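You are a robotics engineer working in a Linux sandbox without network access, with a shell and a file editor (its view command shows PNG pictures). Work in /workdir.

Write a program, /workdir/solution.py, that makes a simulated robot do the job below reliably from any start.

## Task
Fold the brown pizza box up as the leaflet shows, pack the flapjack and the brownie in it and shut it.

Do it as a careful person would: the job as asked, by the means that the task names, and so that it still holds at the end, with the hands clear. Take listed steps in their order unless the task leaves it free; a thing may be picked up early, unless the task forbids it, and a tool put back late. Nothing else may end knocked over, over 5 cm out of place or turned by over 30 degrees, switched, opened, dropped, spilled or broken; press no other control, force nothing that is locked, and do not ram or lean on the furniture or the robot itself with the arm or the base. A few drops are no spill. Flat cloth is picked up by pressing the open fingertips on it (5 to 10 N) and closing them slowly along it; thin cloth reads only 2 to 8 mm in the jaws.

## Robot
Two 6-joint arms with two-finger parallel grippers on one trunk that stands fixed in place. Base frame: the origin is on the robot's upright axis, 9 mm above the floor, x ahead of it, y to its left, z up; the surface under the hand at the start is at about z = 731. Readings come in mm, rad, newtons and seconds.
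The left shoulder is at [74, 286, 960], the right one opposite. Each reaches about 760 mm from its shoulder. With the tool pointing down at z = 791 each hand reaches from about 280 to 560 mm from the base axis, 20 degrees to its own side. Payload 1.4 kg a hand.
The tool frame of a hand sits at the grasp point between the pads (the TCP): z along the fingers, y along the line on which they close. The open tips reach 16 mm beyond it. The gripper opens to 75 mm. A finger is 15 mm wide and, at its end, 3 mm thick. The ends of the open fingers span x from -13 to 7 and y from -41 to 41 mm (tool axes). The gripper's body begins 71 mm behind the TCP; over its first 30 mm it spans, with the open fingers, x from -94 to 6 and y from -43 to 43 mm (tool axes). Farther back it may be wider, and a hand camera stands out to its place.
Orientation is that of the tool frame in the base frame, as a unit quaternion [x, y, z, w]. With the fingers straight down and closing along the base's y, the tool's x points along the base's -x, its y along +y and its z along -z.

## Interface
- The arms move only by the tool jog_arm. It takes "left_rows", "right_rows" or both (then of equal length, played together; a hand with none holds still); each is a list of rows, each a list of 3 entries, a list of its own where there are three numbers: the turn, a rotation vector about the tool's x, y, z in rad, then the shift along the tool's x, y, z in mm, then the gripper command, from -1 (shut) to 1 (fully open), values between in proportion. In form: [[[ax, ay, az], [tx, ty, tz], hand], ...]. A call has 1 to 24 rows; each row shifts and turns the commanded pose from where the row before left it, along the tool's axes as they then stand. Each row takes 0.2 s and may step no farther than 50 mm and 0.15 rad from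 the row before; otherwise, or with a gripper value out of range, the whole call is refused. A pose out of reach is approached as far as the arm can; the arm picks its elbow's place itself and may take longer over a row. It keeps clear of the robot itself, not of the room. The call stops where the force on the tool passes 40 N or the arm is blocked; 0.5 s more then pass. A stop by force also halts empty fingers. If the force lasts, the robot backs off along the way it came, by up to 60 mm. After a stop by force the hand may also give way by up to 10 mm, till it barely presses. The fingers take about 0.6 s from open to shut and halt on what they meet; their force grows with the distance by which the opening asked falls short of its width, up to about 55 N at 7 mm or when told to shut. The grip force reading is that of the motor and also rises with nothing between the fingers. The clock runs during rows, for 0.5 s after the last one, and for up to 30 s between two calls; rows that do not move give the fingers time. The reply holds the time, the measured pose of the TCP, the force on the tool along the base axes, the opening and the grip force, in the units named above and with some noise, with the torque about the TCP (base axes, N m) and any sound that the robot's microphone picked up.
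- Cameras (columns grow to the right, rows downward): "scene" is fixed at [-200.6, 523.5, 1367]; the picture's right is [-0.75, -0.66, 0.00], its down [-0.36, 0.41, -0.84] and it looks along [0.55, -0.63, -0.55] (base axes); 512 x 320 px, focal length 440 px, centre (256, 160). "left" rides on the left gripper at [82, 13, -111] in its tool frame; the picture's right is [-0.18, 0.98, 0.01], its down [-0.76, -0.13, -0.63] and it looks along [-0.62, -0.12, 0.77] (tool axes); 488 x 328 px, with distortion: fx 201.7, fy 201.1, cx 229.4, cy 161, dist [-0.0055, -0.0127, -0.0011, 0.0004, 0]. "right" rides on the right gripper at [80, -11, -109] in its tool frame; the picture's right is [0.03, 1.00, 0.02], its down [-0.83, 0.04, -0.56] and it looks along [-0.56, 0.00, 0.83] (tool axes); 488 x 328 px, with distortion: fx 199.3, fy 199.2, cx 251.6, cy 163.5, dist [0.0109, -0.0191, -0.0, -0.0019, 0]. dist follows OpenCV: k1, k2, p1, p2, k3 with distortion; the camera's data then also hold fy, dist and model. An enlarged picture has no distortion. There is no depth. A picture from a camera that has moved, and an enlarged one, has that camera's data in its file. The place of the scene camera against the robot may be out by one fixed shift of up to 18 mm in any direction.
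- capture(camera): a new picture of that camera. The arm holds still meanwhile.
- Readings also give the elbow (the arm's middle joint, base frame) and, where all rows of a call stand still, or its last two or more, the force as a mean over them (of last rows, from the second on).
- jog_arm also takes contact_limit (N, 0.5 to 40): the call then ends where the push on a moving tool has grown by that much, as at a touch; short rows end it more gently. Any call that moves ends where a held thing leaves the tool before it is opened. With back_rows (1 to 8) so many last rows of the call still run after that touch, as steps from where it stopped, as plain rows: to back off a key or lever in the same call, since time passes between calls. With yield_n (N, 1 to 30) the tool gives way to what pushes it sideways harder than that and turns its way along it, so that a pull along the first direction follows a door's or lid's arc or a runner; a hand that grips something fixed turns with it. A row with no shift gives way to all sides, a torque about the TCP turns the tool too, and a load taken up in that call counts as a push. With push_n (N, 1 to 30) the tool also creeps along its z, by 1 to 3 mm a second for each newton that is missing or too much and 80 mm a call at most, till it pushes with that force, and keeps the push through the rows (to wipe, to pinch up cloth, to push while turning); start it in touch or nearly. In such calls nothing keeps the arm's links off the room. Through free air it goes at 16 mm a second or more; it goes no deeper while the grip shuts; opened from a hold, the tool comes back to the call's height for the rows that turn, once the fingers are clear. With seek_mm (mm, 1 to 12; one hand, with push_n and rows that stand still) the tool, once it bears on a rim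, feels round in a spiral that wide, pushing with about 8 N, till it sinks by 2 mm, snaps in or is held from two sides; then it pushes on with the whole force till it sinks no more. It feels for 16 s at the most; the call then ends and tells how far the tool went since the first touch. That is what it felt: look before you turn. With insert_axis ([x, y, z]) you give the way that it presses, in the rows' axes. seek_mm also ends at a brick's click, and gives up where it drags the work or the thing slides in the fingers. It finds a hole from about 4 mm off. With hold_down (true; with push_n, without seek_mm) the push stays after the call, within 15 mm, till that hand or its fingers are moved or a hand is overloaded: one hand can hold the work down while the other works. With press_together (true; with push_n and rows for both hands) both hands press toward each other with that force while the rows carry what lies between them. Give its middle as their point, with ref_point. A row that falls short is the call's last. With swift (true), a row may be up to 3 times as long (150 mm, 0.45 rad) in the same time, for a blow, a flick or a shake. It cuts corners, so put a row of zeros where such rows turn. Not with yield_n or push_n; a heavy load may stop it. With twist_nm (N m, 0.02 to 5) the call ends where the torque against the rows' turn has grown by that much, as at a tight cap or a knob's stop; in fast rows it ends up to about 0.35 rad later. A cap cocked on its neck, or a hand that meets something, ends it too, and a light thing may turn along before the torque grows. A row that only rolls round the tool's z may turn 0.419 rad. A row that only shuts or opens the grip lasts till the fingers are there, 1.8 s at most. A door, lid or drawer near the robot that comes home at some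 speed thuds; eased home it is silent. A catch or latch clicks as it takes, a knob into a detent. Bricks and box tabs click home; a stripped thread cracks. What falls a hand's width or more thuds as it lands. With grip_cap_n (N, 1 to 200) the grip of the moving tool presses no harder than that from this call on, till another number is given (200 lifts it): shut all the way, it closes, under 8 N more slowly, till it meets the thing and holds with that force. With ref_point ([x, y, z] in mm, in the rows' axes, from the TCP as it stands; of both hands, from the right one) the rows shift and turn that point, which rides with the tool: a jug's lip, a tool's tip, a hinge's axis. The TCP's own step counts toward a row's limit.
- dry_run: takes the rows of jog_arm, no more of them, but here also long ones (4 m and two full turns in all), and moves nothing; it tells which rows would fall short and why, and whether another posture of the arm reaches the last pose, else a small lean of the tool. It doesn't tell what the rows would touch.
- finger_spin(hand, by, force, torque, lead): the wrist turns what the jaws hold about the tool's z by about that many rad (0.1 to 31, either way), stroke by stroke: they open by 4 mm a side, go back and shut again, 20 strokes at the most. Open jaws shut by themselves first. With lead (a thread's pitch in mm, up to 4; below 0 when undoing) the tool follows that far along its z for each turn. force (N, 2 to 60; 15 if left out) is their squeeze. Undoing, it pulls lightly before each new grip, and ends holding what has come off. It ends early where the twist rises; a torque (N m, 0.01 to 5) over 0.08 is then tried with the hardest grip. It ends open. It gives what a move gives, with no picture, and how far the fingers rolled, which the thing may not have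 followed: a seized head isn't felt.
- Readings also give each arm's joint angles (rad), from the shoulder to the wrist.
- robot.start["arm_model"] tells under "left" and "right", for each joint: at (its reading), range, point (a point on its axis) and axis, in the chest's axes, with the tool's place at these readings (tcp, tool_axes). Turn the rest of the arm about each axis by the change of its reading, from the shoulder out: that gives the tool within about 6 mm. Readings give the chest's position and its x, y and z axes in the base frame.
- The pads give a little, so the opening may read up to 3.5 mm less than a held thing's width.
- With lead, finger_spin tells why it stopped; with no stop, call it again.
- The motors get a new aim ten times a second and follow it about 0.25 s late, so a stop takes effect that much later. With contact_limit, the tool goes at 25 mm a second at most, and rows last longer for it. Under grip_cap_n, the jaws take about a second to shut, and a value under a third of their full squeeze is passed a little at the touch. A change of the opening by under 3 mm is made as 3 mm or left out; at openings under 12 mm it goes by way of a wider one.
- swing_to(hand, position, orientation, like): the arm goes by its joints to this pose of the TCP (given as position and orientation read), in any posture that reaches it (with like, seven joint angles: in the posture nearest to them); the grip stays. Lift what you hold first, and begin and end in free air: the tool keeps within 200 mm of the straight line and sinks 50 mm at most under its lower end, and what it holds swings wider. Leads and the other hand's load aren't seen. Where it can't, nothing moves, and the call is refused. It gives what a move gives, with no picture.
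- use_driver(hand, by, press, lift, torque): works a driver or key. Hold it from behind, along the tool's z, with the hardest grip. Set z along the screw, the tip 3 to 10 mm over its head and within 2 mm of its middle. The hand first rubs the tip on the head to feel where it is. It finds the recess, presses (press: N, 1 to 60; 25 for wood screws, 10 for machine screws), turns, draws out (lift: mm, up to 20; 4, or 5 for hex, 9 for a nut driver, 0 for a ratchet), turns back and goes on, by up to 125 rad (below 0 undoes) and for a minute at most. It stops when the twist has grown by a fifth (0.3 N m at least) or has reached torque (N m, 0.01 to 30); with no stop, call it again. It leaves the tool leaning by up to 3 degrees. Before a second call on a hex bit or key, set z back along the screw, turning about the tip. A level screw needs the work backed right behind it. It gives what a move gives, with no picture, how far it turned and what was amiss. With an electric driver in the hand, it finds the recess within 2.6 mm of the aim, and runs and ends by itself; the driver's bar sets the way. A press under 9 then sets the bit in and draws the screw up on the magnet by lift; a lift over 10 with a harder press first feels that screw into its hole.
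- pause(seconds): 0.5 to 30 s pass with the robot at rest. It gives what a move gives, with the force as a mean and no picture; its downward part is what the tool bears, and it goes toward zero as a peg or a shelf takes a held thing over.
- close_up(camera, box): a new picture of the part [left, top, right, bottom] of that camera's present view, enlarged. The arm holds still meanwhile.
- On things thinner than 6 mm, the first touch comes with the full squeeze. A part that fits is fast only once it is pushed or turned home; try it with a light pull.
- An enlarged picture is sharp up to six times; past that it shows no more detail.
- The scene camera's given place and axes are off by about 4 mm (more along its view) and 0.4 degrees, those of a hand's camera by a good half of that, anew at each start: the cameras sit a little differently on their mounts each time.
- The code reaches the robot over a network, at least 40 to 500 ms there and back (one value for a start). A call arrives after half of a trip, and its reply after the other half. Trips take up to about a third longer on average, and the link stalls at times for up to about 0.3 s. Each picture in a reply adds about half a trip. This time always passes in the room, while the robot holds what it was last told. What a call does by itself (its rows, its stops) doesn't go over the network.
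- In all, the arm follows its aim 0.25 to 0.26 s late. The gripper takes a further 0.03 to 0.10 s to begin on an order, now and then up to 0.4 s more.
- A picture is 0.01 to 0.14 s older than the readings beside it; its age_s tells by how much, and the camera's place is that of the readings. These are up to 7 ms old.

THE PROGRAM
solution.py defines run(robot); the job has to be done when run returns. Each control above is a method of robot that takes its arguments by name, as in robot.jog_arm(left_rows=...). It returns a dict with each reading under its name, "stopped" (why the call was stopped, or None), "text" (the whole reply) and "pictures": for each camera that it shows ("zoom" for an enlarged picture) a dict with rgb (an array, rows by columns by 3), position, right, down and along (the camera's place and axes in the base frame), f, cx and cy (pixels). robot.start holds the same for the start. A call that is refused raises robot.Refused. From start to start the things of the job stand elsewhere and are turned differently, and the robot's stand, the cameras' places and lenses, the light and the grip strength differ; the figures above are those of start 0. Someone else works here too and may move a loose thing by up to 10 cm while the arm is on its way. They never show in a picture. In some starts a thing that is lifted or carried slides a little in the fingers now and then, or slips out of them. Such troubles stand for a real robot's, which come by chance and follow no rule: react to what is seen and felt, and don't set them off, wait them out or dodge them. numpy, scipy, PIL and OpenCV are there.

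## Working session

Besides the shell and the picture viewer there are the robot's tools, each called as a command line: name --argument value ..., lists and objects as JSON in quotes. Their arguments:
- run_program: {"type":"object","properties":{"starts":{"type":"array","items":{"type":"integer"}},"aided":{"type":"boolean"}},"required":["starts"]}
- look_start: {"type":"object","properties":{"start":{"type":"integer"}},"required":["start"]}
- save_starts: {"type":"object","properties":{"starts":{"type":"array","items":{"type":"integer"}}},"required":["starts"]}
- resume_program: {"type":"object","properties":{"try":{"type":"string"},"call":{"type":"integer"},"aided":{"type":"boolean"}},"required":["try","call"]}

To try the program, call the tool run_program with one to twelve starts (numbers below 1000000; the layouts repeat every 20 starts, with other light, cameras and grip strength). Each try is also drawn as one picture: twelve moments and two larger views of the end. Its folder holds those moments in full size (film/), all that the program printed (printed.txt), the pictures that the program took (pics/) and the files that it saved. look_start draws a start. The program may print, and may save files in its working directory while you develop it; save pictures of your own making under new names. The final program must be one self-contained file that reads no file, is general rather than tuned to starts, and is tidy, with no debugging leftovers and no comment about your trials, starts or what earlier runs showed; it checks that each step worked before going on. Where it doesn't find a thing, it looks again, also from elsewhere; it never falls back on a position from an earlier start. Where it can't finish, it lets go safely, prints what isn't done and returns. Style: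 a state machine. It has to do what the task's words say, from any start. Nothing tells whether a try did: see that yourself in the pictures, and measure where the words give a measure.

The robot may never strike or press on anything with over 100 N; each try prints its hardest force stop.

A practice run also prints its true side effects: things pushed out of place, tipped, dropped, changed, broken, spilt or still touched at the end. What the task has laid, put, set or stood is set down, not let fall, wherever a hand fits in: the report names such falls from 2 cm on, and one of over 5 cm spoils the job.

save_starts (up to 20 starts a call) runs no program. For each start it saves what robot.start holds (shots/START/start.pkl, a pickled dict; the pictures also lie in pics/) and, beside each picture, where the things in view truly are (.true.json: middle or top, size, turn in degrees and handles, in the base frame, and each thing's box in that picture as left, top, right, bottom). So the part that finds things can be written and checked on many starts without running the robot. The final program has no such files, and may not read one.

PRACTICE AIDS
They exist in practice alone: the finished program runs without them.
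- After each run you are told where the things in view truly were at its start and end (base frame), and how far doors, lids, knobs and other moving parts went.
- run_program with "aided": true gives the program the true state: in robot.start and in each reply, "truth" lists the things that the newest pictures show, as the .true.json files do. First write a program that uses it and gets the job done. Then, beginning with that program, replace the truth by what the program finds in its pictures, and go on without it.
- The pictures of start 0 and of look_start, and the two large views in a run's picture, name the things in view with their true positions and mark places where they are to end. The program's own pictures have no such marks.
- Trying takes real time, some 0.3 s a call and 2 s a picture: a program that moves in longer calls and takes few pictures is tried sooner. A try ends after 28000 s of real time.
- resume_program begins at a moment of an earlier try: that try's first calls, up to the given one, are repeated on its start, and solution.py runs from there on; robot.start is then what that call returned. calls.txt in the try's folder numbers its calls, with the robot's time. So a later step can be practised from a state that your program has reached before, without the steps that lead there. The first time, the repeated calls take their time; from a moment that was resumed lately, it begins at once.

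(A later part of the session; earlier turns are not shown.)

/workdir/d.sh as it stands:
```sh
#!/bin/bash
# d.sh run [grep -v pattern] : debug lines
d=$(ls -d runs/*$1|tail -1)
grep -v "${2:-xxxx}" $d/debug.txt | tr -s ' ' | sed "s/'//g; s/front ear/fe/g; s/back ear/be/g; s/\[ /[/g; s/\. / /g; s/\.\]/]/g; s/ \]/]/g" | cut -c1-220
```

```bash
cd /workdir && ls && for s in 25 49 21 33; do echo "=== $s"; ./d.sh 068_start$s "look\|reset\|lens\|leaflet\|seen\|follow" | cut -c1-200 | tail -45; done
```

```text
__pycache__
build.py
d.sh
dev
ed.py
feas.py
mock.py
my
old
pics
runs
shots
show.py
solution.py
start0
=== 25
[83] ! choose [(side+, -25, 0, 1, 0)] 3.5
[124] pry side+ (13, 1) 1.00 0/66/13/-1 0.22 9/65/11/5 1.02 0/64/0/-7 | 0/51/12/-2 0.20 8/50/10/6 14/50/9/5 21/49/9/6 5/38/0/7 rest 6
[132] ! choose [(wing+, 25, 10, -1, 0)] 4.8
[165] pry wing+ (11, 0) 0.98 0/67/10/-2 0.48 1.01 0/65/0/-6 | 0/51/8/-3 0.61 7/50/11/7 0/44/0/5 rest 0
[200] pry wing+ (11, 0) 0.98 0/62/9/1 0.48 1.01 0/60/0/-6 | 0/44/8/0 0.41 7/44/7/5 0/39/0/5 0/38/0/6 0/29/0/7 rest 0
[208] ! choose [(flap, 0, 0, -1, 0)] 0.0
[249] pry flap (11, 1) 0.36 0/73/7/1 0.33 0/68/0/3 0.80 0.94 0/71/0/-6 | 0/58/9/-2 0.58 8/58/7/3 13/56/9/4 4/50/0/3 rest 4
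[286] pry flap (11, 1) 0.62 5/68/8/-1 0.45 11/67/8/4 0.90 7/66/0/-5 | 8/57/8/-2 0.52 16/55/10/4 22/54/8/4 27/51/4/3 rest 10
[321] pry flap (11, 1) 0.27 11/68/11/1 0.26 20/68/7/2 0.84 0.88 10/68/0/-5 | 11/58/8/-2 0.51 19/56/10/3 24/55/6/3 31/52/6/3 rest 11
[358] pry flap (11, 1) 0.44 11/68/10/2 0.35 22/65/9/3 0.97 13/68/0/-5 | 12/64/7/-3 0.56 22/61/9/2 28/58/10/4 33/57/5/4 rest 13
[364] ! choose [(wing-, 0, 0, -1, 0)] 0.0
[399] pry wing- (13, 0) 0.39 0/67/14/0 0.33 0.88 0/67/0/-5 | 0/60/9/-3 0.52 8/59/15/4 13/59/14/5 0/52/0/2 rest 0
[414] end t=566 wall=801 cpu=14
=== 49
[79] ! choose [(side+, -25, 0, -1, 0)] 0.2
[116] pry side+ (11, 0) 0.98 0/71/8/-2 0.37 1.12 0/69/0/-8 | 0/60/10/-3 0.43 8/59/8/4 14/59/10/5 21/58/8/4 41/56/7/4 rest 18
[124] ! choose [(wing+, 0, 0, 1, 0)] 0.0
[153] pry wing+ (11, 1) 0.99 0/71/6/1 0.27 0/66/0/5 1.08 -0/69/0/-7 | -0/39/0/-4 1.06 rest -0
[192] pry wing+ (11, 1) 0.98 0/63/8/-1 0.38 9/63/14/4 1.01 0/64/0/-6 | 0/47/9/-2 0.52 8/46/7/4 13/46/14/5 20/46/11/4 40/43/8/5 rest 17
[198] ! choose [(flap, 0, 0, -1, 0)] 0.0
[231] pry flap (13, 0) 0.19 0/72/8/0 0.41 0.93 0/70/0/-4 | 0/65/12/-2 0.58 8/65/9/3 14/64/15/3 21/64/12/3 41/60/8/1 rest 18
[239] ! choose [(wing-, 25, 20, 1, 0)] 0.8
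[270] pry wing- (13, 1) 0.83 0/72/8/0 0.45 0/67/0/3 1.01 -0/71/0/-6 | -0/37/4/-2 0.78 rest -0
[286] ! dry right hand would fall short: row 3 (row 3: the arm would meet the robots body; short by 5.0 mm and 0.017 rad; no clear posture reaches the last pose 511
[286] V wing- a hand would come too near to the robot
[298] ! choose [(side-, 0, 0, 1, 0)] 1.1
[333] pry side- (11, 0) 0.28 0/64/9/2 0.17 0.94 0/62/0/-6 | 0/55/8/-2 0.52 7/54/7/6 14/54/10/6 20/53/8/7 42/52/9/7 rest 18
[341] end t=472 wall=532 cpu=15
=== 21
[80] ! choose [(side+, 0, 0, 1, 0)] 0.0
[107] pry side+ (13, 0) 0.97 0/67/8/-1 0.20 1.02 0/65/0/-6 | 0/51/10/-3 0.50 8/51/8/5 14/50/14/5 21/50/12/5 13/39/0/6 rest 13
[115] ! choose [(wing+, 0, 0, 1, 0)] 0.0
[148] pry wing+ (13, 1) 0.43 0/68/9/1 0.31 8/68/15/2 1.02 0/67/0/-6 | 0/60/9/-2 0.51 7/60/15/5 13/59/14/6 19/59/11/6 38/55/9/5 rest 17
[156] ! choose [(flap, 0, 0, -1, 0)] 0.0
[191] pry flap (11, 0) 0.86 0/71/7/-2 0.39 1.04 0/69/0/-6 | 0/59/7/-1 0.56 8/59/11/3 13/58/10/4 20/58/7/5 40/55/7/3 rest 18
[199] ! choose [(wing-, 0, 0, -1, 0)] 0.0
[226] pry wing- (11, 1) 0.61 0/73/7/1 0.36 0/68/0/3 0.97 -0/72/0/-7 | -0/42/8/-2 0.61 0/35/0/3 rest -0
[265] pry wing- (11, 1) 0.77 0/73/7/1 0.34 0/68/0/3 0.92 0/72/0/-5 | 0/66/8/-2 0.59 9/65/12/4 14/65/9/5 21/64/10/4 7/53/0/3 rest 7
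[271] ! choose [(side-, -25, -20, -1, 0)] 1.0
[306] pry side- (13, 0) 0.64 -0/69/8/2 0.43 0.90 -0/67/0/-5 | 0/55/9/-1 0.51 8/54/16/5 14/54/14/5 21/53/11/4 38/44/14/4 rest 12
[312] end t=518 wall=546 cpu=15
=== 33
[96] ! choose [(side+, 0, 0, 1, 0)] 0.0
[133] pry side+ (13, 0) 0.92 0/67/14/4 0.21 0.91 0/66/0/-0 | 0/54/12/6 0.24 8/54/11/6 14/54/10/8 21/53/15/7 41/51/9/9 rest 18
[141] ! choose [(wing+, 0, 0, 1, 0)] 0.0
[182] pry wing+ (13, 1) 0.92 0/68/8/0 0.38 10/67/14/7 1.00 0/67/0/-7 | 0/55/8/-4 0.62 8/54/14/5 14/54/13/7 21/54/11/6 40/50/10/6 rest 18
[190] ! choose [(flap, 0, 0, -1, 0)] 0.0
[221] pry flap (11, 0) 0.32 0/73/7/2 0.26 0.69 0.78 0.83 0.93 0/72/0/-4 | 0/58/8/-1 0.62 8/57/14/4 13/57/13/4 20/56/9/3 40/53/10/3 rest 18
[229] ! choose [(wing-, 0, 0, 1, 0)] 0.0
[266] pry wing- (11, 1) -0.02 0/70/7/2 0.27 0/66/0/3 0.93 0/70/0/-7 | 0/61/11/-2 0.39 9/60/9/4 15/60/7/3 21/60/12/3 41/56/11/1 rest 19
[272] ! choose [(side-, 0, 0, 1, 0)] 0.0
[305] pry side- (13, 0) 0.08 -0/67/13/2 0.22 0.95 0/66/0/-6 | 0/58/12/-2 0.35 7/58/11/4 14/58/9/4 21/57/13/5 42/55/9/5 rest 18
[315] end t=493 wall=511 cpu=22
```

```bash
cd /workdir && cat /tmp/e2.py && wc -l dev/*.py && cat dev/fold.py
```

```text
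def experiment(job):
    rig=job.rig; job.survey(); k=int(rig.places[-1][0]+rig.places[-1][1])
    V=[(13,0),(13,1),(11,0),(11,1)]
    for i,name in enumerate(('side+','wing+','flap','wing-','side-')):
        try:
            rig.variant=V[(k+i)%4]; rig.chosen=Counter(); pry_up(rig,name,42); inspect(rig,rig.right)
        except Trouble as t:
            debug('V',name,str(t)[:80])
            if 'room' not in str(t): job.state=1; job.recover()
    raise Stop
experiment(job)
   156 dev/arm.py
    89 dev/belief.py
    90 dev/box.py
    60 dev/clear.py
   112 dev/dbg.py
   476 dev/fold.py
   207 dev/job.py
   136 dev/kin.py
   229 dev/look.py
    95 dev/pack.py
   303 dev/rig.py
   303 dev/see.py
    20 dev/truth.py
    14 dev/viz.py
  2290 total
from look import *  #DEV

CREASE_MOMENT = 200.0       # N mm that it takes to bend a long crease
TILTS = (0, 10, -10, 20, -20, 30, -30, 40, -40)
FRONT = ("front", "top", "inner")
LOCKED = dict.fromkeys(FRONT + ("side+", "side-", "front ear+", "front ear-"), 90.0)
WALL = SIDE_END - SIDE_U
SHUT, TIGHT, LOOSE = 1.0, 9.3, 12.5         # openings; the last two are for the double front wall
HEEL = np.array([-94.0, 0.0, -71.0])        # the corner of the gripper's body


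def sprung_back(angle):
    """About where a crease comes to rest after it was bent so far."""
    return 0.57 * (angle - 8)


def on_panel(radius, angle):
    """Place (outward from the crease, above the table) on the outer face of a panel at this angle."""
    return polar(radius, angle) + CARD / 2 * np.array([sin(angle), 1 - cos(angle)])


class Stance(namedtuple("Stance", "rig name along tilt facing lean", defaults=(0, 0, 1, 0))):
    """A way for a hand to stand astride a crease that lies on the table, with an outer and an inner finger."""
    def __repr__(self): return str(self[1:])  #DEV

    def axes(self):
        """Outward, up and along the crease, from the table under it."""
        _, point, direction, _ = PANELS[self.name]
        out = np.array([*direction, 0.0])
        along = np.cross(out, UP)
        return self.rig.box() @ frame(np.c_[out, UP, along], np.r_[point, 0] + self.along * np.abs(along))

    def finger(self, width, which=1):
        """The lower inner corner of the outer (1) or inner (-1) fingertip, in the hand's axes."""
        return TIP + [-5 * np.sign(self.tilt * self.facing), which * self.facing * width / 2, 0]

    def way(self, place, lean, width, push=(0, 0), which=1, opening=None, step=5.0, touch=None):
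        """That fingertip at a place (outward, up), the hand's top leaning outward by some degrees."""
        axes, at = self.axes(), self.finger(width, which)
        y, z = self.facing * np.array([cos(lean), -sin(lean), 0]), -np.array([sin(lean), cos(lean), 0])
        R = np.c_[np.cross(y, z), y, z] @ turn([0, np.radians(self.tilt) * self.facing, 0])
        return Way(axes @ frame(R, np.r_[place, 0] - R @ at), width if opening is None else opening,
                   axes[:3, :2] @ push, step, at, touch)

    def leading(self, place, push=(0, 0), step=5.0, width=SHUT):
        """The back of the inner fingertip at a place."""
        return self.way(place + np.array([2.5, 0]), self.lean, width, push, -1, step=step)

    def swing_axes(self, angle):
        """Onward, toward the crease and along it, for a panel at this angle."""
        return self.axes()[:3, :3] @ turn([0, 0, np.radians(angle + 90)])

    def on_edge(self, shape, bite):
        """The place that lies a bite past the inner wall's edge, for these angles of the three front creases."""
        T = inverse(self.axes()) @ self.rig.box() @ panel_frames(dict(zip(FRONT, shape)))["inner"]
        return apply(T, (0, INNER_END, 0))[:2] - polar(bite, max(90 - self.lean, sum(shape)))


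def stances(rig, name, alongs=(0,), leans=(0,)):
    return [Stance(rig, name, along, tilt, facing, lean)
            for tilt, lean, along, facing in product(TILTS, leans, alongs, (1, -1))]


def pressing_pose(rig, place, heading, tilt, facing, height=CARD):
    """Both open fingertips on a place of the blank, the hand's top tilted toward a heading."""
    back = np.array([cos(heading), sin(heading), 0])
    z = -cos(tilt) * UP - sin(tilt) * back
    y = facing * np.cross(UP, back)
    R = np.c_[np.cross(y, z), y, z]
    return rig.box() @ frame(R, np.r_[place, height] - R @ (TIP - [4 * facing * (tilt > 0), 0, 0]))


def pressing_options(arm, places):
    sign = 1 if arm.side == "left" else -1
    return [(place, sign * heading, tilt, facing) for tilt, place, heading, facing
            in product((0, 15, 30, 38, 45), places, (90, 115, 65, 140, 40, 180), (1, -1))]


def press_down(rig, arm, way):
    rig.go(arm, Way(frame(origin=12 * UP) @ way.pose, step=15), Way(way.pose, step=4),
           Way(way.pose, push=-4 * UP, step=2), Way(way.pose, push=way.push[:3], step=8))


def take_stand(rig, arm, plan, options, places, force, angles=None, brace=0):
    """Brings the working hand over its first waypoint and has the other one press the box down at one of the
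    places, out of the way of the panels at these angles and perhaps braced. Gives the option that was chosen."""
    def hold(option):
        return [Way(pressing_pose(rig, *option), 50, brace - force * UP, touch=()), Way(pressing_pose(rig, *option, 85), 50)]

    holder = rig.other(arm)
    with rig.supposing(angles or {}):
        option, holding = rig.choose_both(arm, plan, options, hold, pressing_options(holder, places))
    approach(rig, arm, plan(option)[0])
    rig.hover(holder, hold(holding)[0], first=False)
    press_down(rig, holder, hold(holding)[0])
    return option


def drag_box(rig, to):
    """Slides the flat blank toward a place with the open fingertips pressed on its floor."""
    arm = rig.right

    def plan(option):
        shift = lying(*to, TABLE) @ inverse(rig.box())
        pose, above = pressing_pose(rig, *option), pressing_pose(rig, *option, 85)
        return [Way(pose, FULL_OPEN, -14 * UP, touch=()), Way(shift @ pose, FULL_OPEN, -14 * UP, on_box=True),
                Way(above, FULL_OPEN), Way(shift @ above, FULL_OPEN, on_box=True)]

    option = rig.choose(arm, plan, pressing_options(arm, [(0, -40), (0, 0), (40, -40)]))
    approach(rig, arm, plan(option)[0])
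    first, last = plan(option)[:2]
    press_down(rig, arm, first)
    before, path = apply(arm.pose(), TIP), last.pose[:3, 3] - first.pose[:3, 3] + (1e-3, 0, 0)
    shares = np.linspace(0, 1, int(np.linalg.norm(path) / 35) + 2)[1:]
    axes = np.c_[unit(path), np.cross(UP, unit(path)), UP]
    rig.follow(arm, [Way(blend(first.pose, last.pose, share), step=5) for share in shares], [axes] * len(shares),
               (0, -5, -14), (14, 5, -14), (2, 0, -14), 3)
    rig.box_moved(5, 0.05, rig.places[-1] + (apply(arm.pose(), TIP) - before) * [1, 1, 0])
    rig.lift_off(arm)


def pinch_side(rig, name, to):
    """Takes a standing side between the fingers, which sets it upright, with room to slide the box to a place.
    Gives the hand's poses here and there."""
    arm = rig.right

    def plan(stance):
        shift = lying(*to, TABLE) @ inverse(rig.box())
        here = [stance.way((33, height), stance.lean, 56, step=10, touch=(name,)) for height in (85, 20)]
        here.append(stance.way((1.5, 20), stance.lean, CARD, opening=SHUT, touch=(name,)))
        return here + [Way(shift @ way.pose, 56, on_box=True) for way in here[::2]]

    stance = rig.choose(arm, plan, stances(rig, name, (0, -20, 20), (-2,)))
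    approach(rig, arm, plan(stance)[0])
    _, astride, pinching, _, there = plan(stance)
    rig.expect({name: rig.angles[name] + 4})
    rig.go(arm, astride, grip_cap_n=200)
    rig.trim(arm, 2)
    rig.go(arm, pinching, rest=3)
    return pinching.pose, there.pose


def carry_box(rig, to):
    """Takes the box by its standing far side and slides it to a place (x, y, yaw)."""
    arm, (here, there) = rig.right, pinch_side(rig, "side+", to)
    hold, raised = inverse(arm.pose()) @ rig.box(), frame(origin=4 * UP)
    rig.go(arm, Way(raised @ here, step=2), Way(raised @ there, step=5))
    rig.trim(arm, 2)
    moved = arm.pose() @ hold
    rig.box_moved(4, 0.03, [*moved[:2, 3], np.arctan2(moved[1, 0], moved[0, 0])])
    rig.go(arm, Way(there, step=2), Way(there, 50, step=4))
    rig.lift_off(arm)


def straighten(rig, name):
    """Holds a side that leans outward upright for a while."""
    arm, (here, _) = rig.right, pinch_side(rig, name, rig.places[-1])
    rig.trim(arm, 2)
    debug("straight", name, watch(rig))  #DEV
    rig.wait(30)
    rig.go(arm, Way(here, 50, step=2))
    rig.lift_off(arm)


def pry_up(rig, name, to_angle):
    """Lifts a flat panel's edge off the table. The inner finger presses the blank down and draws its cut edge to the
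    outer one, which then gets as low as it can and pinches it, and the hand rolls about the inner one."""
    arm, depth, load = rig.right, depth_of(name), (-0.5, -28)
    edge = depth + 6
    CAP, GENTLE = getattr(rig, 'variant', (13, 0))  #DEV

    def standing(stance, height, lean=2.4, force=0.0, span=FULL_OPEN, opening=FULL_OPEN, step=8):
        return Way(stance.way((edge, height), lean, span).pose, opening, -force * UP, step, touch=())

    def rolled(stance, angle, span, closed, push=load):
        reach = on_panel(depth, angle) - (depth - span, CARD)
        return stance.way((edge - span, CARD), -np.degrees(np.arctan2(reach[1], reach[0])), span, push, -1, span - closed, 4.5)

    def plan(stance):
        return [standing(stance, 0, 4, 28), rolled(stance, to_angle, depth + 12, 0), standing(stance, 85)]

    def outer_share():
        return 0.5 + stance.axes()[:3, 2] @ arm.torque / (28 * arm.width)

    stance = rig.choose(arm, plan, stances(rig, name, (0,) if name == "inner" else (0, -25, 25)))
    rig.expect({name: rig.angles[name]})
    for lean in (2.4, 3.0, 1.8, 2.4):
        approach(rig, arm, plan(stance)[0])
        rig.go(arm, standing(stance, 8, lean, step=12), grip_cap_n=CAP)
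        rig.trim(arm, 1.2)
        rig.go(arm, standing(stance, 0, lean, step=3), standing(stance, 0, lean, 28))
        log = ['%.2f' % outer_share()]  #DEV
        rig.go(arm, standing(stance, 0, lean, 28, opening=FULL_OPEN - 14), rest=3)
        span = arm.width
        log += [gauge(rig, arm, stance), '%.2f' % outer_share()]  #DEV
        if GENTLE:
            rig.go(arm, rolled(stance, 11, span, 4))
            log += [gauge(rig, arm, stance)]  #DEV
            rig.go(arm, rolled(stance, 1, span, 4))
        for more in (0.7, 1.3, 1.9, 2.5):
            rig.go(arm, standing(stance, 0, lean + more, 28, span, span - 0.7), rest=2)
            log += ['%.2f' % outer_share()]  #DEV
            if outer_share() > 0.85:
                break
        log += [gauge(rig, arm, stance), '|']  #DEV
        rig.go(arm, standing(stance, 0, lean + more, 28, span, depth - 2, 100), rest=3)
        span = arm.width
        log += [gauge(rig, arm, stance), '%.2f' % outer_share()]  #DEV
        held = span > depth + 1
        for angle, closed in ((9, 7), (15, 7), (22, 7), (to_angle, 14)):
            if held:
                rig.go(arm, rolled(stance, angle, span, closed))
                held, reached = arm.width > span - closed + 1, angle
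                log += [gauge(rig, arm, stance)]  #DEV
        if span > depth + 1:
            rig.go(arm, rolled(stance, 0.55 * reached, span, 7), rolled(stance, 0.55 * reached, span, -3, (0, -4)))
        rig.lift_off(arm)
        rig.box_moved(4, 0.02, rig.places[-1] + 4 * stance.axes()[:3, 0])
        debug("pry", name, (CAP, GENTLE), *log, "rest", watch(rig))  #DEV
        if span > depth + 1 and reached == to_angle:
            return rig.expect({name: sprung_back(to_angle)})


def bend_over(rig, name, alongs, holds, to_angle, dwell):
    """Pushes a panel whose edge is off the table round its crease and keeps it there for some seconds,
    while the other hand holds the blank."""
    arm, depth, begin, width = rig.right, depth_of(name), rig.angles[name], 45
    bite = min(depth * sin(begin), 14)

    def at(stance, angle, push=0.0):
        place = on_panel(depth, angle) - (0, bite) if angle < 80 else on_panel(depth - 13, angle)
        return stance.way(place, stance.lean, width, polar(push, angle + 90))

    def behind(stance, height):
        return stance.way((depth * cos(begin) + 7, height), stance.lean, width, step=12)

    def plan(stance):
        return [behind(stance, 85), at(stance, begin, 6), at(stance, 90, 8), at(stance, to_angle, 14)]

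    stance = take_stand(rig, arm, plan, stances(rig, name, alongs, (12, 5)), holds, 18, {name: 0.87 * to_angle})
    rig.expect({name: max(sprung_back(to_angle), begin + 5)})
    low = depth * sin(begin) - bite
    rig.go(arm, behind(stance, low + 6))
    rig.trim(arm, 1.5)
    rig.go(arm, stance.way((depth * cos(begin) + 2, low), stance.lean, width, (0, -2 * (low < 2))))
    angles = np.linspace(to_angle, begin + 8, max(int((to_angle - begin) / 16), 0) + 1)[::-1]
    reached = rig.follow(arm, [at(stance, angle) for angle in angles], map(stance.swing_axes, angles),
                         (3, 0, -2), (20, 4, 2), (CREASE_MOMENT / depth, 3 * (begin < 50), 0))
    debug("bent", name, watch(rig))  #DEV
    if reached >= len(angles) - 1:
        rig.wait(dwell)
        rig.go(arm, *[at(stance, angle) for angle in np.linspace(to_angle, 0.48 * to_angle + 8, 4)])
    rig.lift_off(arm)
    rig.lift_off(rig.other(arm))


def ear_way(rig, name, angle, heading, tilt, lift=0.0):
    """Shut fingertips against the outer face of an ear that stands on its side wall."""
    _, (u, v), (_, end), _ = PANELS[name]
    T = panel_frames({**rig.angles, name: angle})[name]
    z = -cos(tilt) * UP - sin(tilt) * np.array([cos(heading), sin(heading), 0])
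    y = unit(np.cross(z, [cos(heading), sin(heading), 0]))
    R = np.c_[np.cross(y, z), y, z]
    offsets = (FINGER[:, :3] - TIP) * [1, 0, 1] @ R.T
    reach = (offsets @ T[:3, 2])[offsets[:, 2] < 20].max() + 4
    tip = apply(T, [np.sign(u) * (SIDE_U + 25), v + end * 36, -reach])
    return Way(rig.box() @ frame(R, tip + lift * UP - R @ TIP), SHUT, step=5 + lift, touch=(name, PANELS[name][0]))


def tuck_ear(rig, name, arm, to_angle):
    """Swings an ear into the box while the other hand holds it. The fingers lead with their straight edge,
    or are tilted till their sloping one is steep."""
    end, angles = PANELS[name][2][1], np.linspace(rig.angles[name] - 16, to_angle, 9)

    def plan(option):
        return [ear_way(rig, name, angles[0], *option, 55)] + [ear_way(rig, name, a, *option) for a in angles[::4]]

    options = ([(off - 90 * end, tilt) for tilt in (0, 12, -10) for off in (0, 15, -15, 30, -30)]
               + [(off + 90 * end, tilt) for tilt in (26, 34) for off in (0, 20, -20, 40, -40, 65, -65, 90, -90)])
    option = take_stand(rig, arm, plan, options, [(0, -55 * end), (0, -80 * end)], 12)
    rig.expect({name: sprung_back(to_angle)})
    rig.go(arm, Way(ear_way(rig, name, angles[0], *option).pose, step=8), grip_cap_n=200)
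    rig.trim(arm, 2)
    rig.go(arm, *[ear_way(rig, name, angle, *option) for angle in angles[1:]])
    rig.trim(arm, 2)
    debug("ear", name, watch(rig))  #DEV
    rig.go(arm, *[ear_way(rig, name, to_angle - back, *option) for back in (25, 50)])
    rig.lift_off(arm)
    rig.lift_off(rig.other(arm))


def front_shape(rig):
    return [rig.angles[name] for name in FRONT]


def rolling(stance, shape, force=0.0):
    """The inner finger on the inner wall, and the outer one close behind the front wall, lest this gives way."""
    stance = stance._replace(lean=np.interp(sum(shape), (160, 240), (stance.lean, 2)))
    place = stance.on_edge(shape, 10)
    wall = np.array([on_panel(radius, shape[0]) - place for radius in range(51, 0, -5)])
    beside = wall @ polar(1, 90 - stance.lean) > min(-6, wall[1] @ polar(1, 90 - stance.lean))
    width = (wall[beside] @ polar(1, -stance.lean)).max() + 3
    return stance.leading(place, polar(force, sum(shape) + 90), width=max(width, SHUT))


def heeled(stance):
    """Both walls held loosely near one end, the hand tilted so that its heel lies on their ridge."""
    return Way(stance._replace(tilt=27).way((2.5, 14), 0, LOOSE).pose, LOOSE, step=3, on_box=True)


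def stand_before_front(rig, locking=False):
    def plan(stance):
        ways = [stance.leading((110, 85)), stance.leading(stance.on_edge(shape, 0) + (10, 0)),
                stance.leading(stance.on_edge((95, 46, 44), 11), (-2, -8))]
        return ways + [rolling(stance, (70, 26, 26)), rolling(stance, (82, 44, 58), 12), rolling(stance, (88, 52, 104), 8),
                       stance.way((2, 15), 0, 18), heeled(stance)] * locking

    shape = front_shape(rig)
    options = stances(rig, "front", leans=(24,))
    if locking:
        options = [Stance(rig, "front", along, tilt, 1, 24) for tilt, along in product((0, 7, -7), (-55, -45, -62))]
    return take_stand(rig, rig.left, plan, options, [(0, -45), (-25, -45), (0, -125)], 16, dict.fromkeys(FRONT, 90))


def raise_front(rig):
    """Lifts the front by the inner wall's edge till the front wall is upright, and curls the two creases on it."""
    arm, stance, begin = rig.left, stand_before_front(rig), front_shape(rig)
    bite = min(stance.on_edge(begin, 0)[1] - 1, 12)
    touch = stance.on_edge(begin, bite)
    shapes = [(front, 12, 10) for front in (6, 16, 28, 44, 60, 78) if front > begin[0] + 4]
    shapes = np.maximum(shapes + [(93, 17, 14), (95, 30, 22), (95, 42, 32), (95, 46, 44)], (0, begin[1] + 6, begin[2] + 6))
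    rig.expect({"front": 55, "top": 24, "inner": 22})
    rig.go(arm, stance.leading(touch + (9, 5), step=12), grip_cap_n=200)
    rig.trim(arm, 1.5)
    rig.go(arm, stance.leading(touch + (6, 0)), stance.leading(touch, (-2, 0)))
    rig.follow(arm, [stance.leading(stance.on_edge(shape, bite)) for shape in shapes],
               [stance.swing_axes(sum(shape)) for shape in shapes], (1, -1, -2), (10, 2.5, 2), (2, 1.5, 0))
    rig.go(arm, stance.leading((-10, 84)), stance.leading((45, 84)), stance.leading((70, 95)))
    rig.lift_off(arm, 120)
    rig.lift_off(rig.right)


def roll_and_lock(rig):
    """Rolls the inner wall down over the ears and takes both walls between the fingers. The gripper's heel then
    presses on their ridge while the fingers close, till the tabs click into their slots."""
    arm, stance, begin = rig.left, stand_before_front(rig, True), front_shape(rig)
    shapes = [(front, 0, 0) for front in (25, 40, 55) if front > begin[0] + 8]
    shapes += [(70, 26, 26), (78, 33, 35), (81, 39, 46), (82, 44, 58), (83, 46, 74), (85, 48, 89), (88, 52, 104)]
    shapes = np.maximum(shapes, np.minimum((0, begin[1] + 5, begin[2] + 8), (0, 44, 85)))
    near = rolling(stance, np.subtract(begin, (6, 0, 10)))
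    rig.expect({"front": 58, "top": 33, "inner": 65})
    rig.go(arm, stance.leading((80, 105), step=14), Way(frame(origin=20 * UP) @ near.pose, near.opening, step=12), near,
           grip_cap_n=200)
    rig.trim(arm, 1.5)
    rolled = rig.follow(arm, [rolling(stance, shape) for shape in shapes], [stance.swing_axes(sum(shape)) for shape in shapes],
                        (1, -5 * (sum(begin[1:]) > 70), -2), (20, 2.5, 2), (3, 0.5, 0))
    if rolled >= len(shapes) - 1:
        rig.heard, holding = "", stance.way((2.5, 15), 0, LOOSE, step=3)
        rig.go(arm, holding, rest=4)
        tell(rig, 'pinched', arm)  #DEV
        rig.lift_off(rig.right)
        rig.go(arm, heeled(stance))
        for force, opening in ((6, LOOSE), (13, LOOSE), *product((20, 26, 31), (LOOSE, TIGHT))):
            if rig.heard.count("click") < 2:
                rig.go(arm, Way(heeled(stance).pose, opening, -force * UP, 5, HEEL), rest=4)
                tell(rig, 'F %d' % force, arm)  #DEV
        if "click" in rig.heard:
            rig.angles = {**rig.angles, **LOCKED}
        rig.go(arm, heeled(stance), holding, stance.way((10, 20), 0, 28), rest=3)
    else:
        rig.go(arm, *[rolling(stance, shape) for shape in shapes[rolled::-1]], near)
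    rig.lift_off(arm, 115)
    rig.lift_off(rig.right)


def lid_end(rig, radius=LID_V - FLAP_V, lid=None):
    """A place on the lid, from the back wall's foot."""
    back = rig.angles["back"]
    return polar(WALL, back) + polar(radius, back + (rig.angles["lid"] if lid is None else lid))


def lift_lid(rig):
    """Swings the flat lid up by the overhang of its flap, so that its end stays off the table."""
    radius = LID_V - FLAP_V + 0.45 * depth_of("flap") * cos(rig.angles["flap"])

    def plan(stance):
        return ([stance.leading((250, 85), step=12), stance.leading((250, 9), step=12), stance.leading((WALL + radius + 4, 8))]
                + [stance.leading(lid_end(rig, radius, lid), step=10) for lid in (7, 18, 30, 42, 54, 64)])

    stance = take_stand(rig, rig.right, plan, stances(rig, "back", leans=(54, 46)), [(0, 12)], 14)
    ways = plan(stance)
    rig.expect({"lid": 20, "back": 0})
    rig.go(rig.right, ways[1], grip_cap_n=200)
    rig.trim(rig.right, 1.5)
    rig.go(rig.right, *ways[2:])
    debug("lid", watch(rig))  #DEV
    rig.go(rig.right, *ways[-2:3:-1], stance.leading((250, 60), step=10), ways[0])
    rig.lift_off(rig.left)


def raise_back(rig):
    """Reaches under the lid with shut fingers, wedges them under its crease and pushes the back wall upright."""
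    arm, begin = rig.right, rig.angles["back"]

    def plan(stance):
        return [stance.leading((255, 85)), stance.leading((235, 14)), stance.leading((50, 5)),
                stance.leading(on_panel(40, 92), (-8, 0))]

    stance = take_stand(rig, arm, plan, stances(rig, "back", leans=(54, 50)), [(0, 12), (0, 40)], 22, {"back": 90, "lid": 3})
    rig.expect({"back": 33, "lid": 22})
    under = [(WALL, 0) + polar(*place) for place in ((147, 5), (145, 25), (135, 45), (110, 62), (25, 62))]
    rig.go(arm, stance.leading((250, 14), step=15), *[stance.leading(place, step=14) for place in under], grip_cap_n=200)
    if begin < 8:
        rig.trim(arm, 1.5)
        rig.go(arm, stance.way((56, 0), stance.lean, SHUT, (0, -3)), stance.way((51, 0), stance.lean, SHUT, (-6, -2), step=4))
    angles = [angle for angle in (10, 22, 36, 50, 64, 78, 92) if angle > min(begin, 60)]
    rig.follow(arm, [stance.leading(polar(50, a) + (0, 3) if a < 30 else on_panel(44, a)) for a in angles],
               map(stance.swing_axes, angles), (2, 1, -2), (11, 6, 2), (4, 6, 0))
    rig.wait(10)
    rig.go(arm, stance.leading(polar(44, 60), step=8), stance.leading((70, 35), step=12), stance.leading((215, 80), step=20))
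    rig.lift_off(rig.left)


def shut_lid(rig):
    """The right hand pushes the back wall upright with one finger and lays the lid over with the other. The left
    one backs the box meanwhile, then pushes the flap in behind the front wall, and the lid is pressed home."""
    left, right = rig.arms
    behind = max(lid_end(rig)[0] + 45, 110)

    def backing(stance):
        return [stance.leading((16, 85)), stance.leading((16, 32), step=12), stance.way((20, 56), 12, SHUT)]

    def closing(stance):
        return [stance.way((behind, 85), 50, 30), stance.way((behind, 30), stance.lean, 30, step=14),
                stance.way((2, 36), stance.lean, FULL_OPEN), stance.way((2, 36), 10, FULL_OPEN, (-6, -10))]

    def laid_over(lean, push):
        way = back.way((1, 37), lean, FULL_OPEN, push)
        return Way(way.pose, FULL_OPEN, way.push[:3], 5, back.finger(FULL_OPEN, -1))

    with rig.supposing({"back": 90, "lid": 90}):
        front, back = rig.choose_both(left, backing, stances(rig, "front", leans=(38,)),
                                      closing, stances(rig, "back", leans=(66, 58)))
    approach(rig, left, backing(front)[0])
    rig.travel(right, right.joints_for(closing(back)[0].pose), 30)
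    rig.expect({"back": 88, "lid": 93, "flap": 85})
    rig.go(left, backing(front)[1], grip_cap_n=200)
    rig.trim(left, 2)
    rig.go(left, front.leading((1, 32), (-1, 0)))
    rig.go(right, closing(back)[1], back.way((110, 30), back.lean, 30, step=12),
           *[back.way((out, 30), back.lean, FULL_OPEN, step=8) for out in (110, 45)], grip_cap_n=200)
    rig.go(right, *[back.way(on_panel(37, a), back.lean, FULL_OPEN, polar(a / 18, a + 90), step=3) for a in (55, 70, 82, 92)])
    tell(rig, 'upright', right)  #DEV
    rig.go(right, *[back.way((1, 37), lean, FULL_OPEN, (-6, 0), step=4) for lean in (48, 34, 20)], rest=3)
    rig.go(right, back.way((1, 37), 20, FULL_OPEN, (-1, 0)))
    tell(rig, 'eased', right)  #DEV
    rig.go(left, front.leading((18, 36)))
    front = front._replace(lean=12)
    rig.go(left, front.leading((22, 56)))
    rig.trim(left, 1.5)
    snap(rig, (0, 40, 50), 200)  #DEV
    rig.follow(left, [front.leading((out, 56)) for out in (8, 0, -6, -11)], [front.swing_axes(90)] * 4,
               (0, -1, -2), (8, 1, 2), (1, 0, 0), 2.5)
    tell(rig, 'pushed', left)  #DEV
    snap(rig, (0, 40, 50), 200)  #DEV
    for lean, force in ((16, 2), (13, 5)):
        rig.go(right, laid_over(lean, (-3, -force)))
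    tell(rig, 'pressed', right)  #DEV
    rig.go(left, front.leading((-8, 56)), front.leading((15, 58)))
    for force in (5, 8):
        rig.go(right, laid_over(8, (-1, -force)))
    tell(rig, 'home', right)  #DEV
    rig.go(right, back.way((1, 37), 8, FULL_OPEN), back.way((12, 45), 8, FULL_OPEN))
    rig.lift_off(right, 110)
    rig.lift_off(left, 110)
    rig.wait(5)
```

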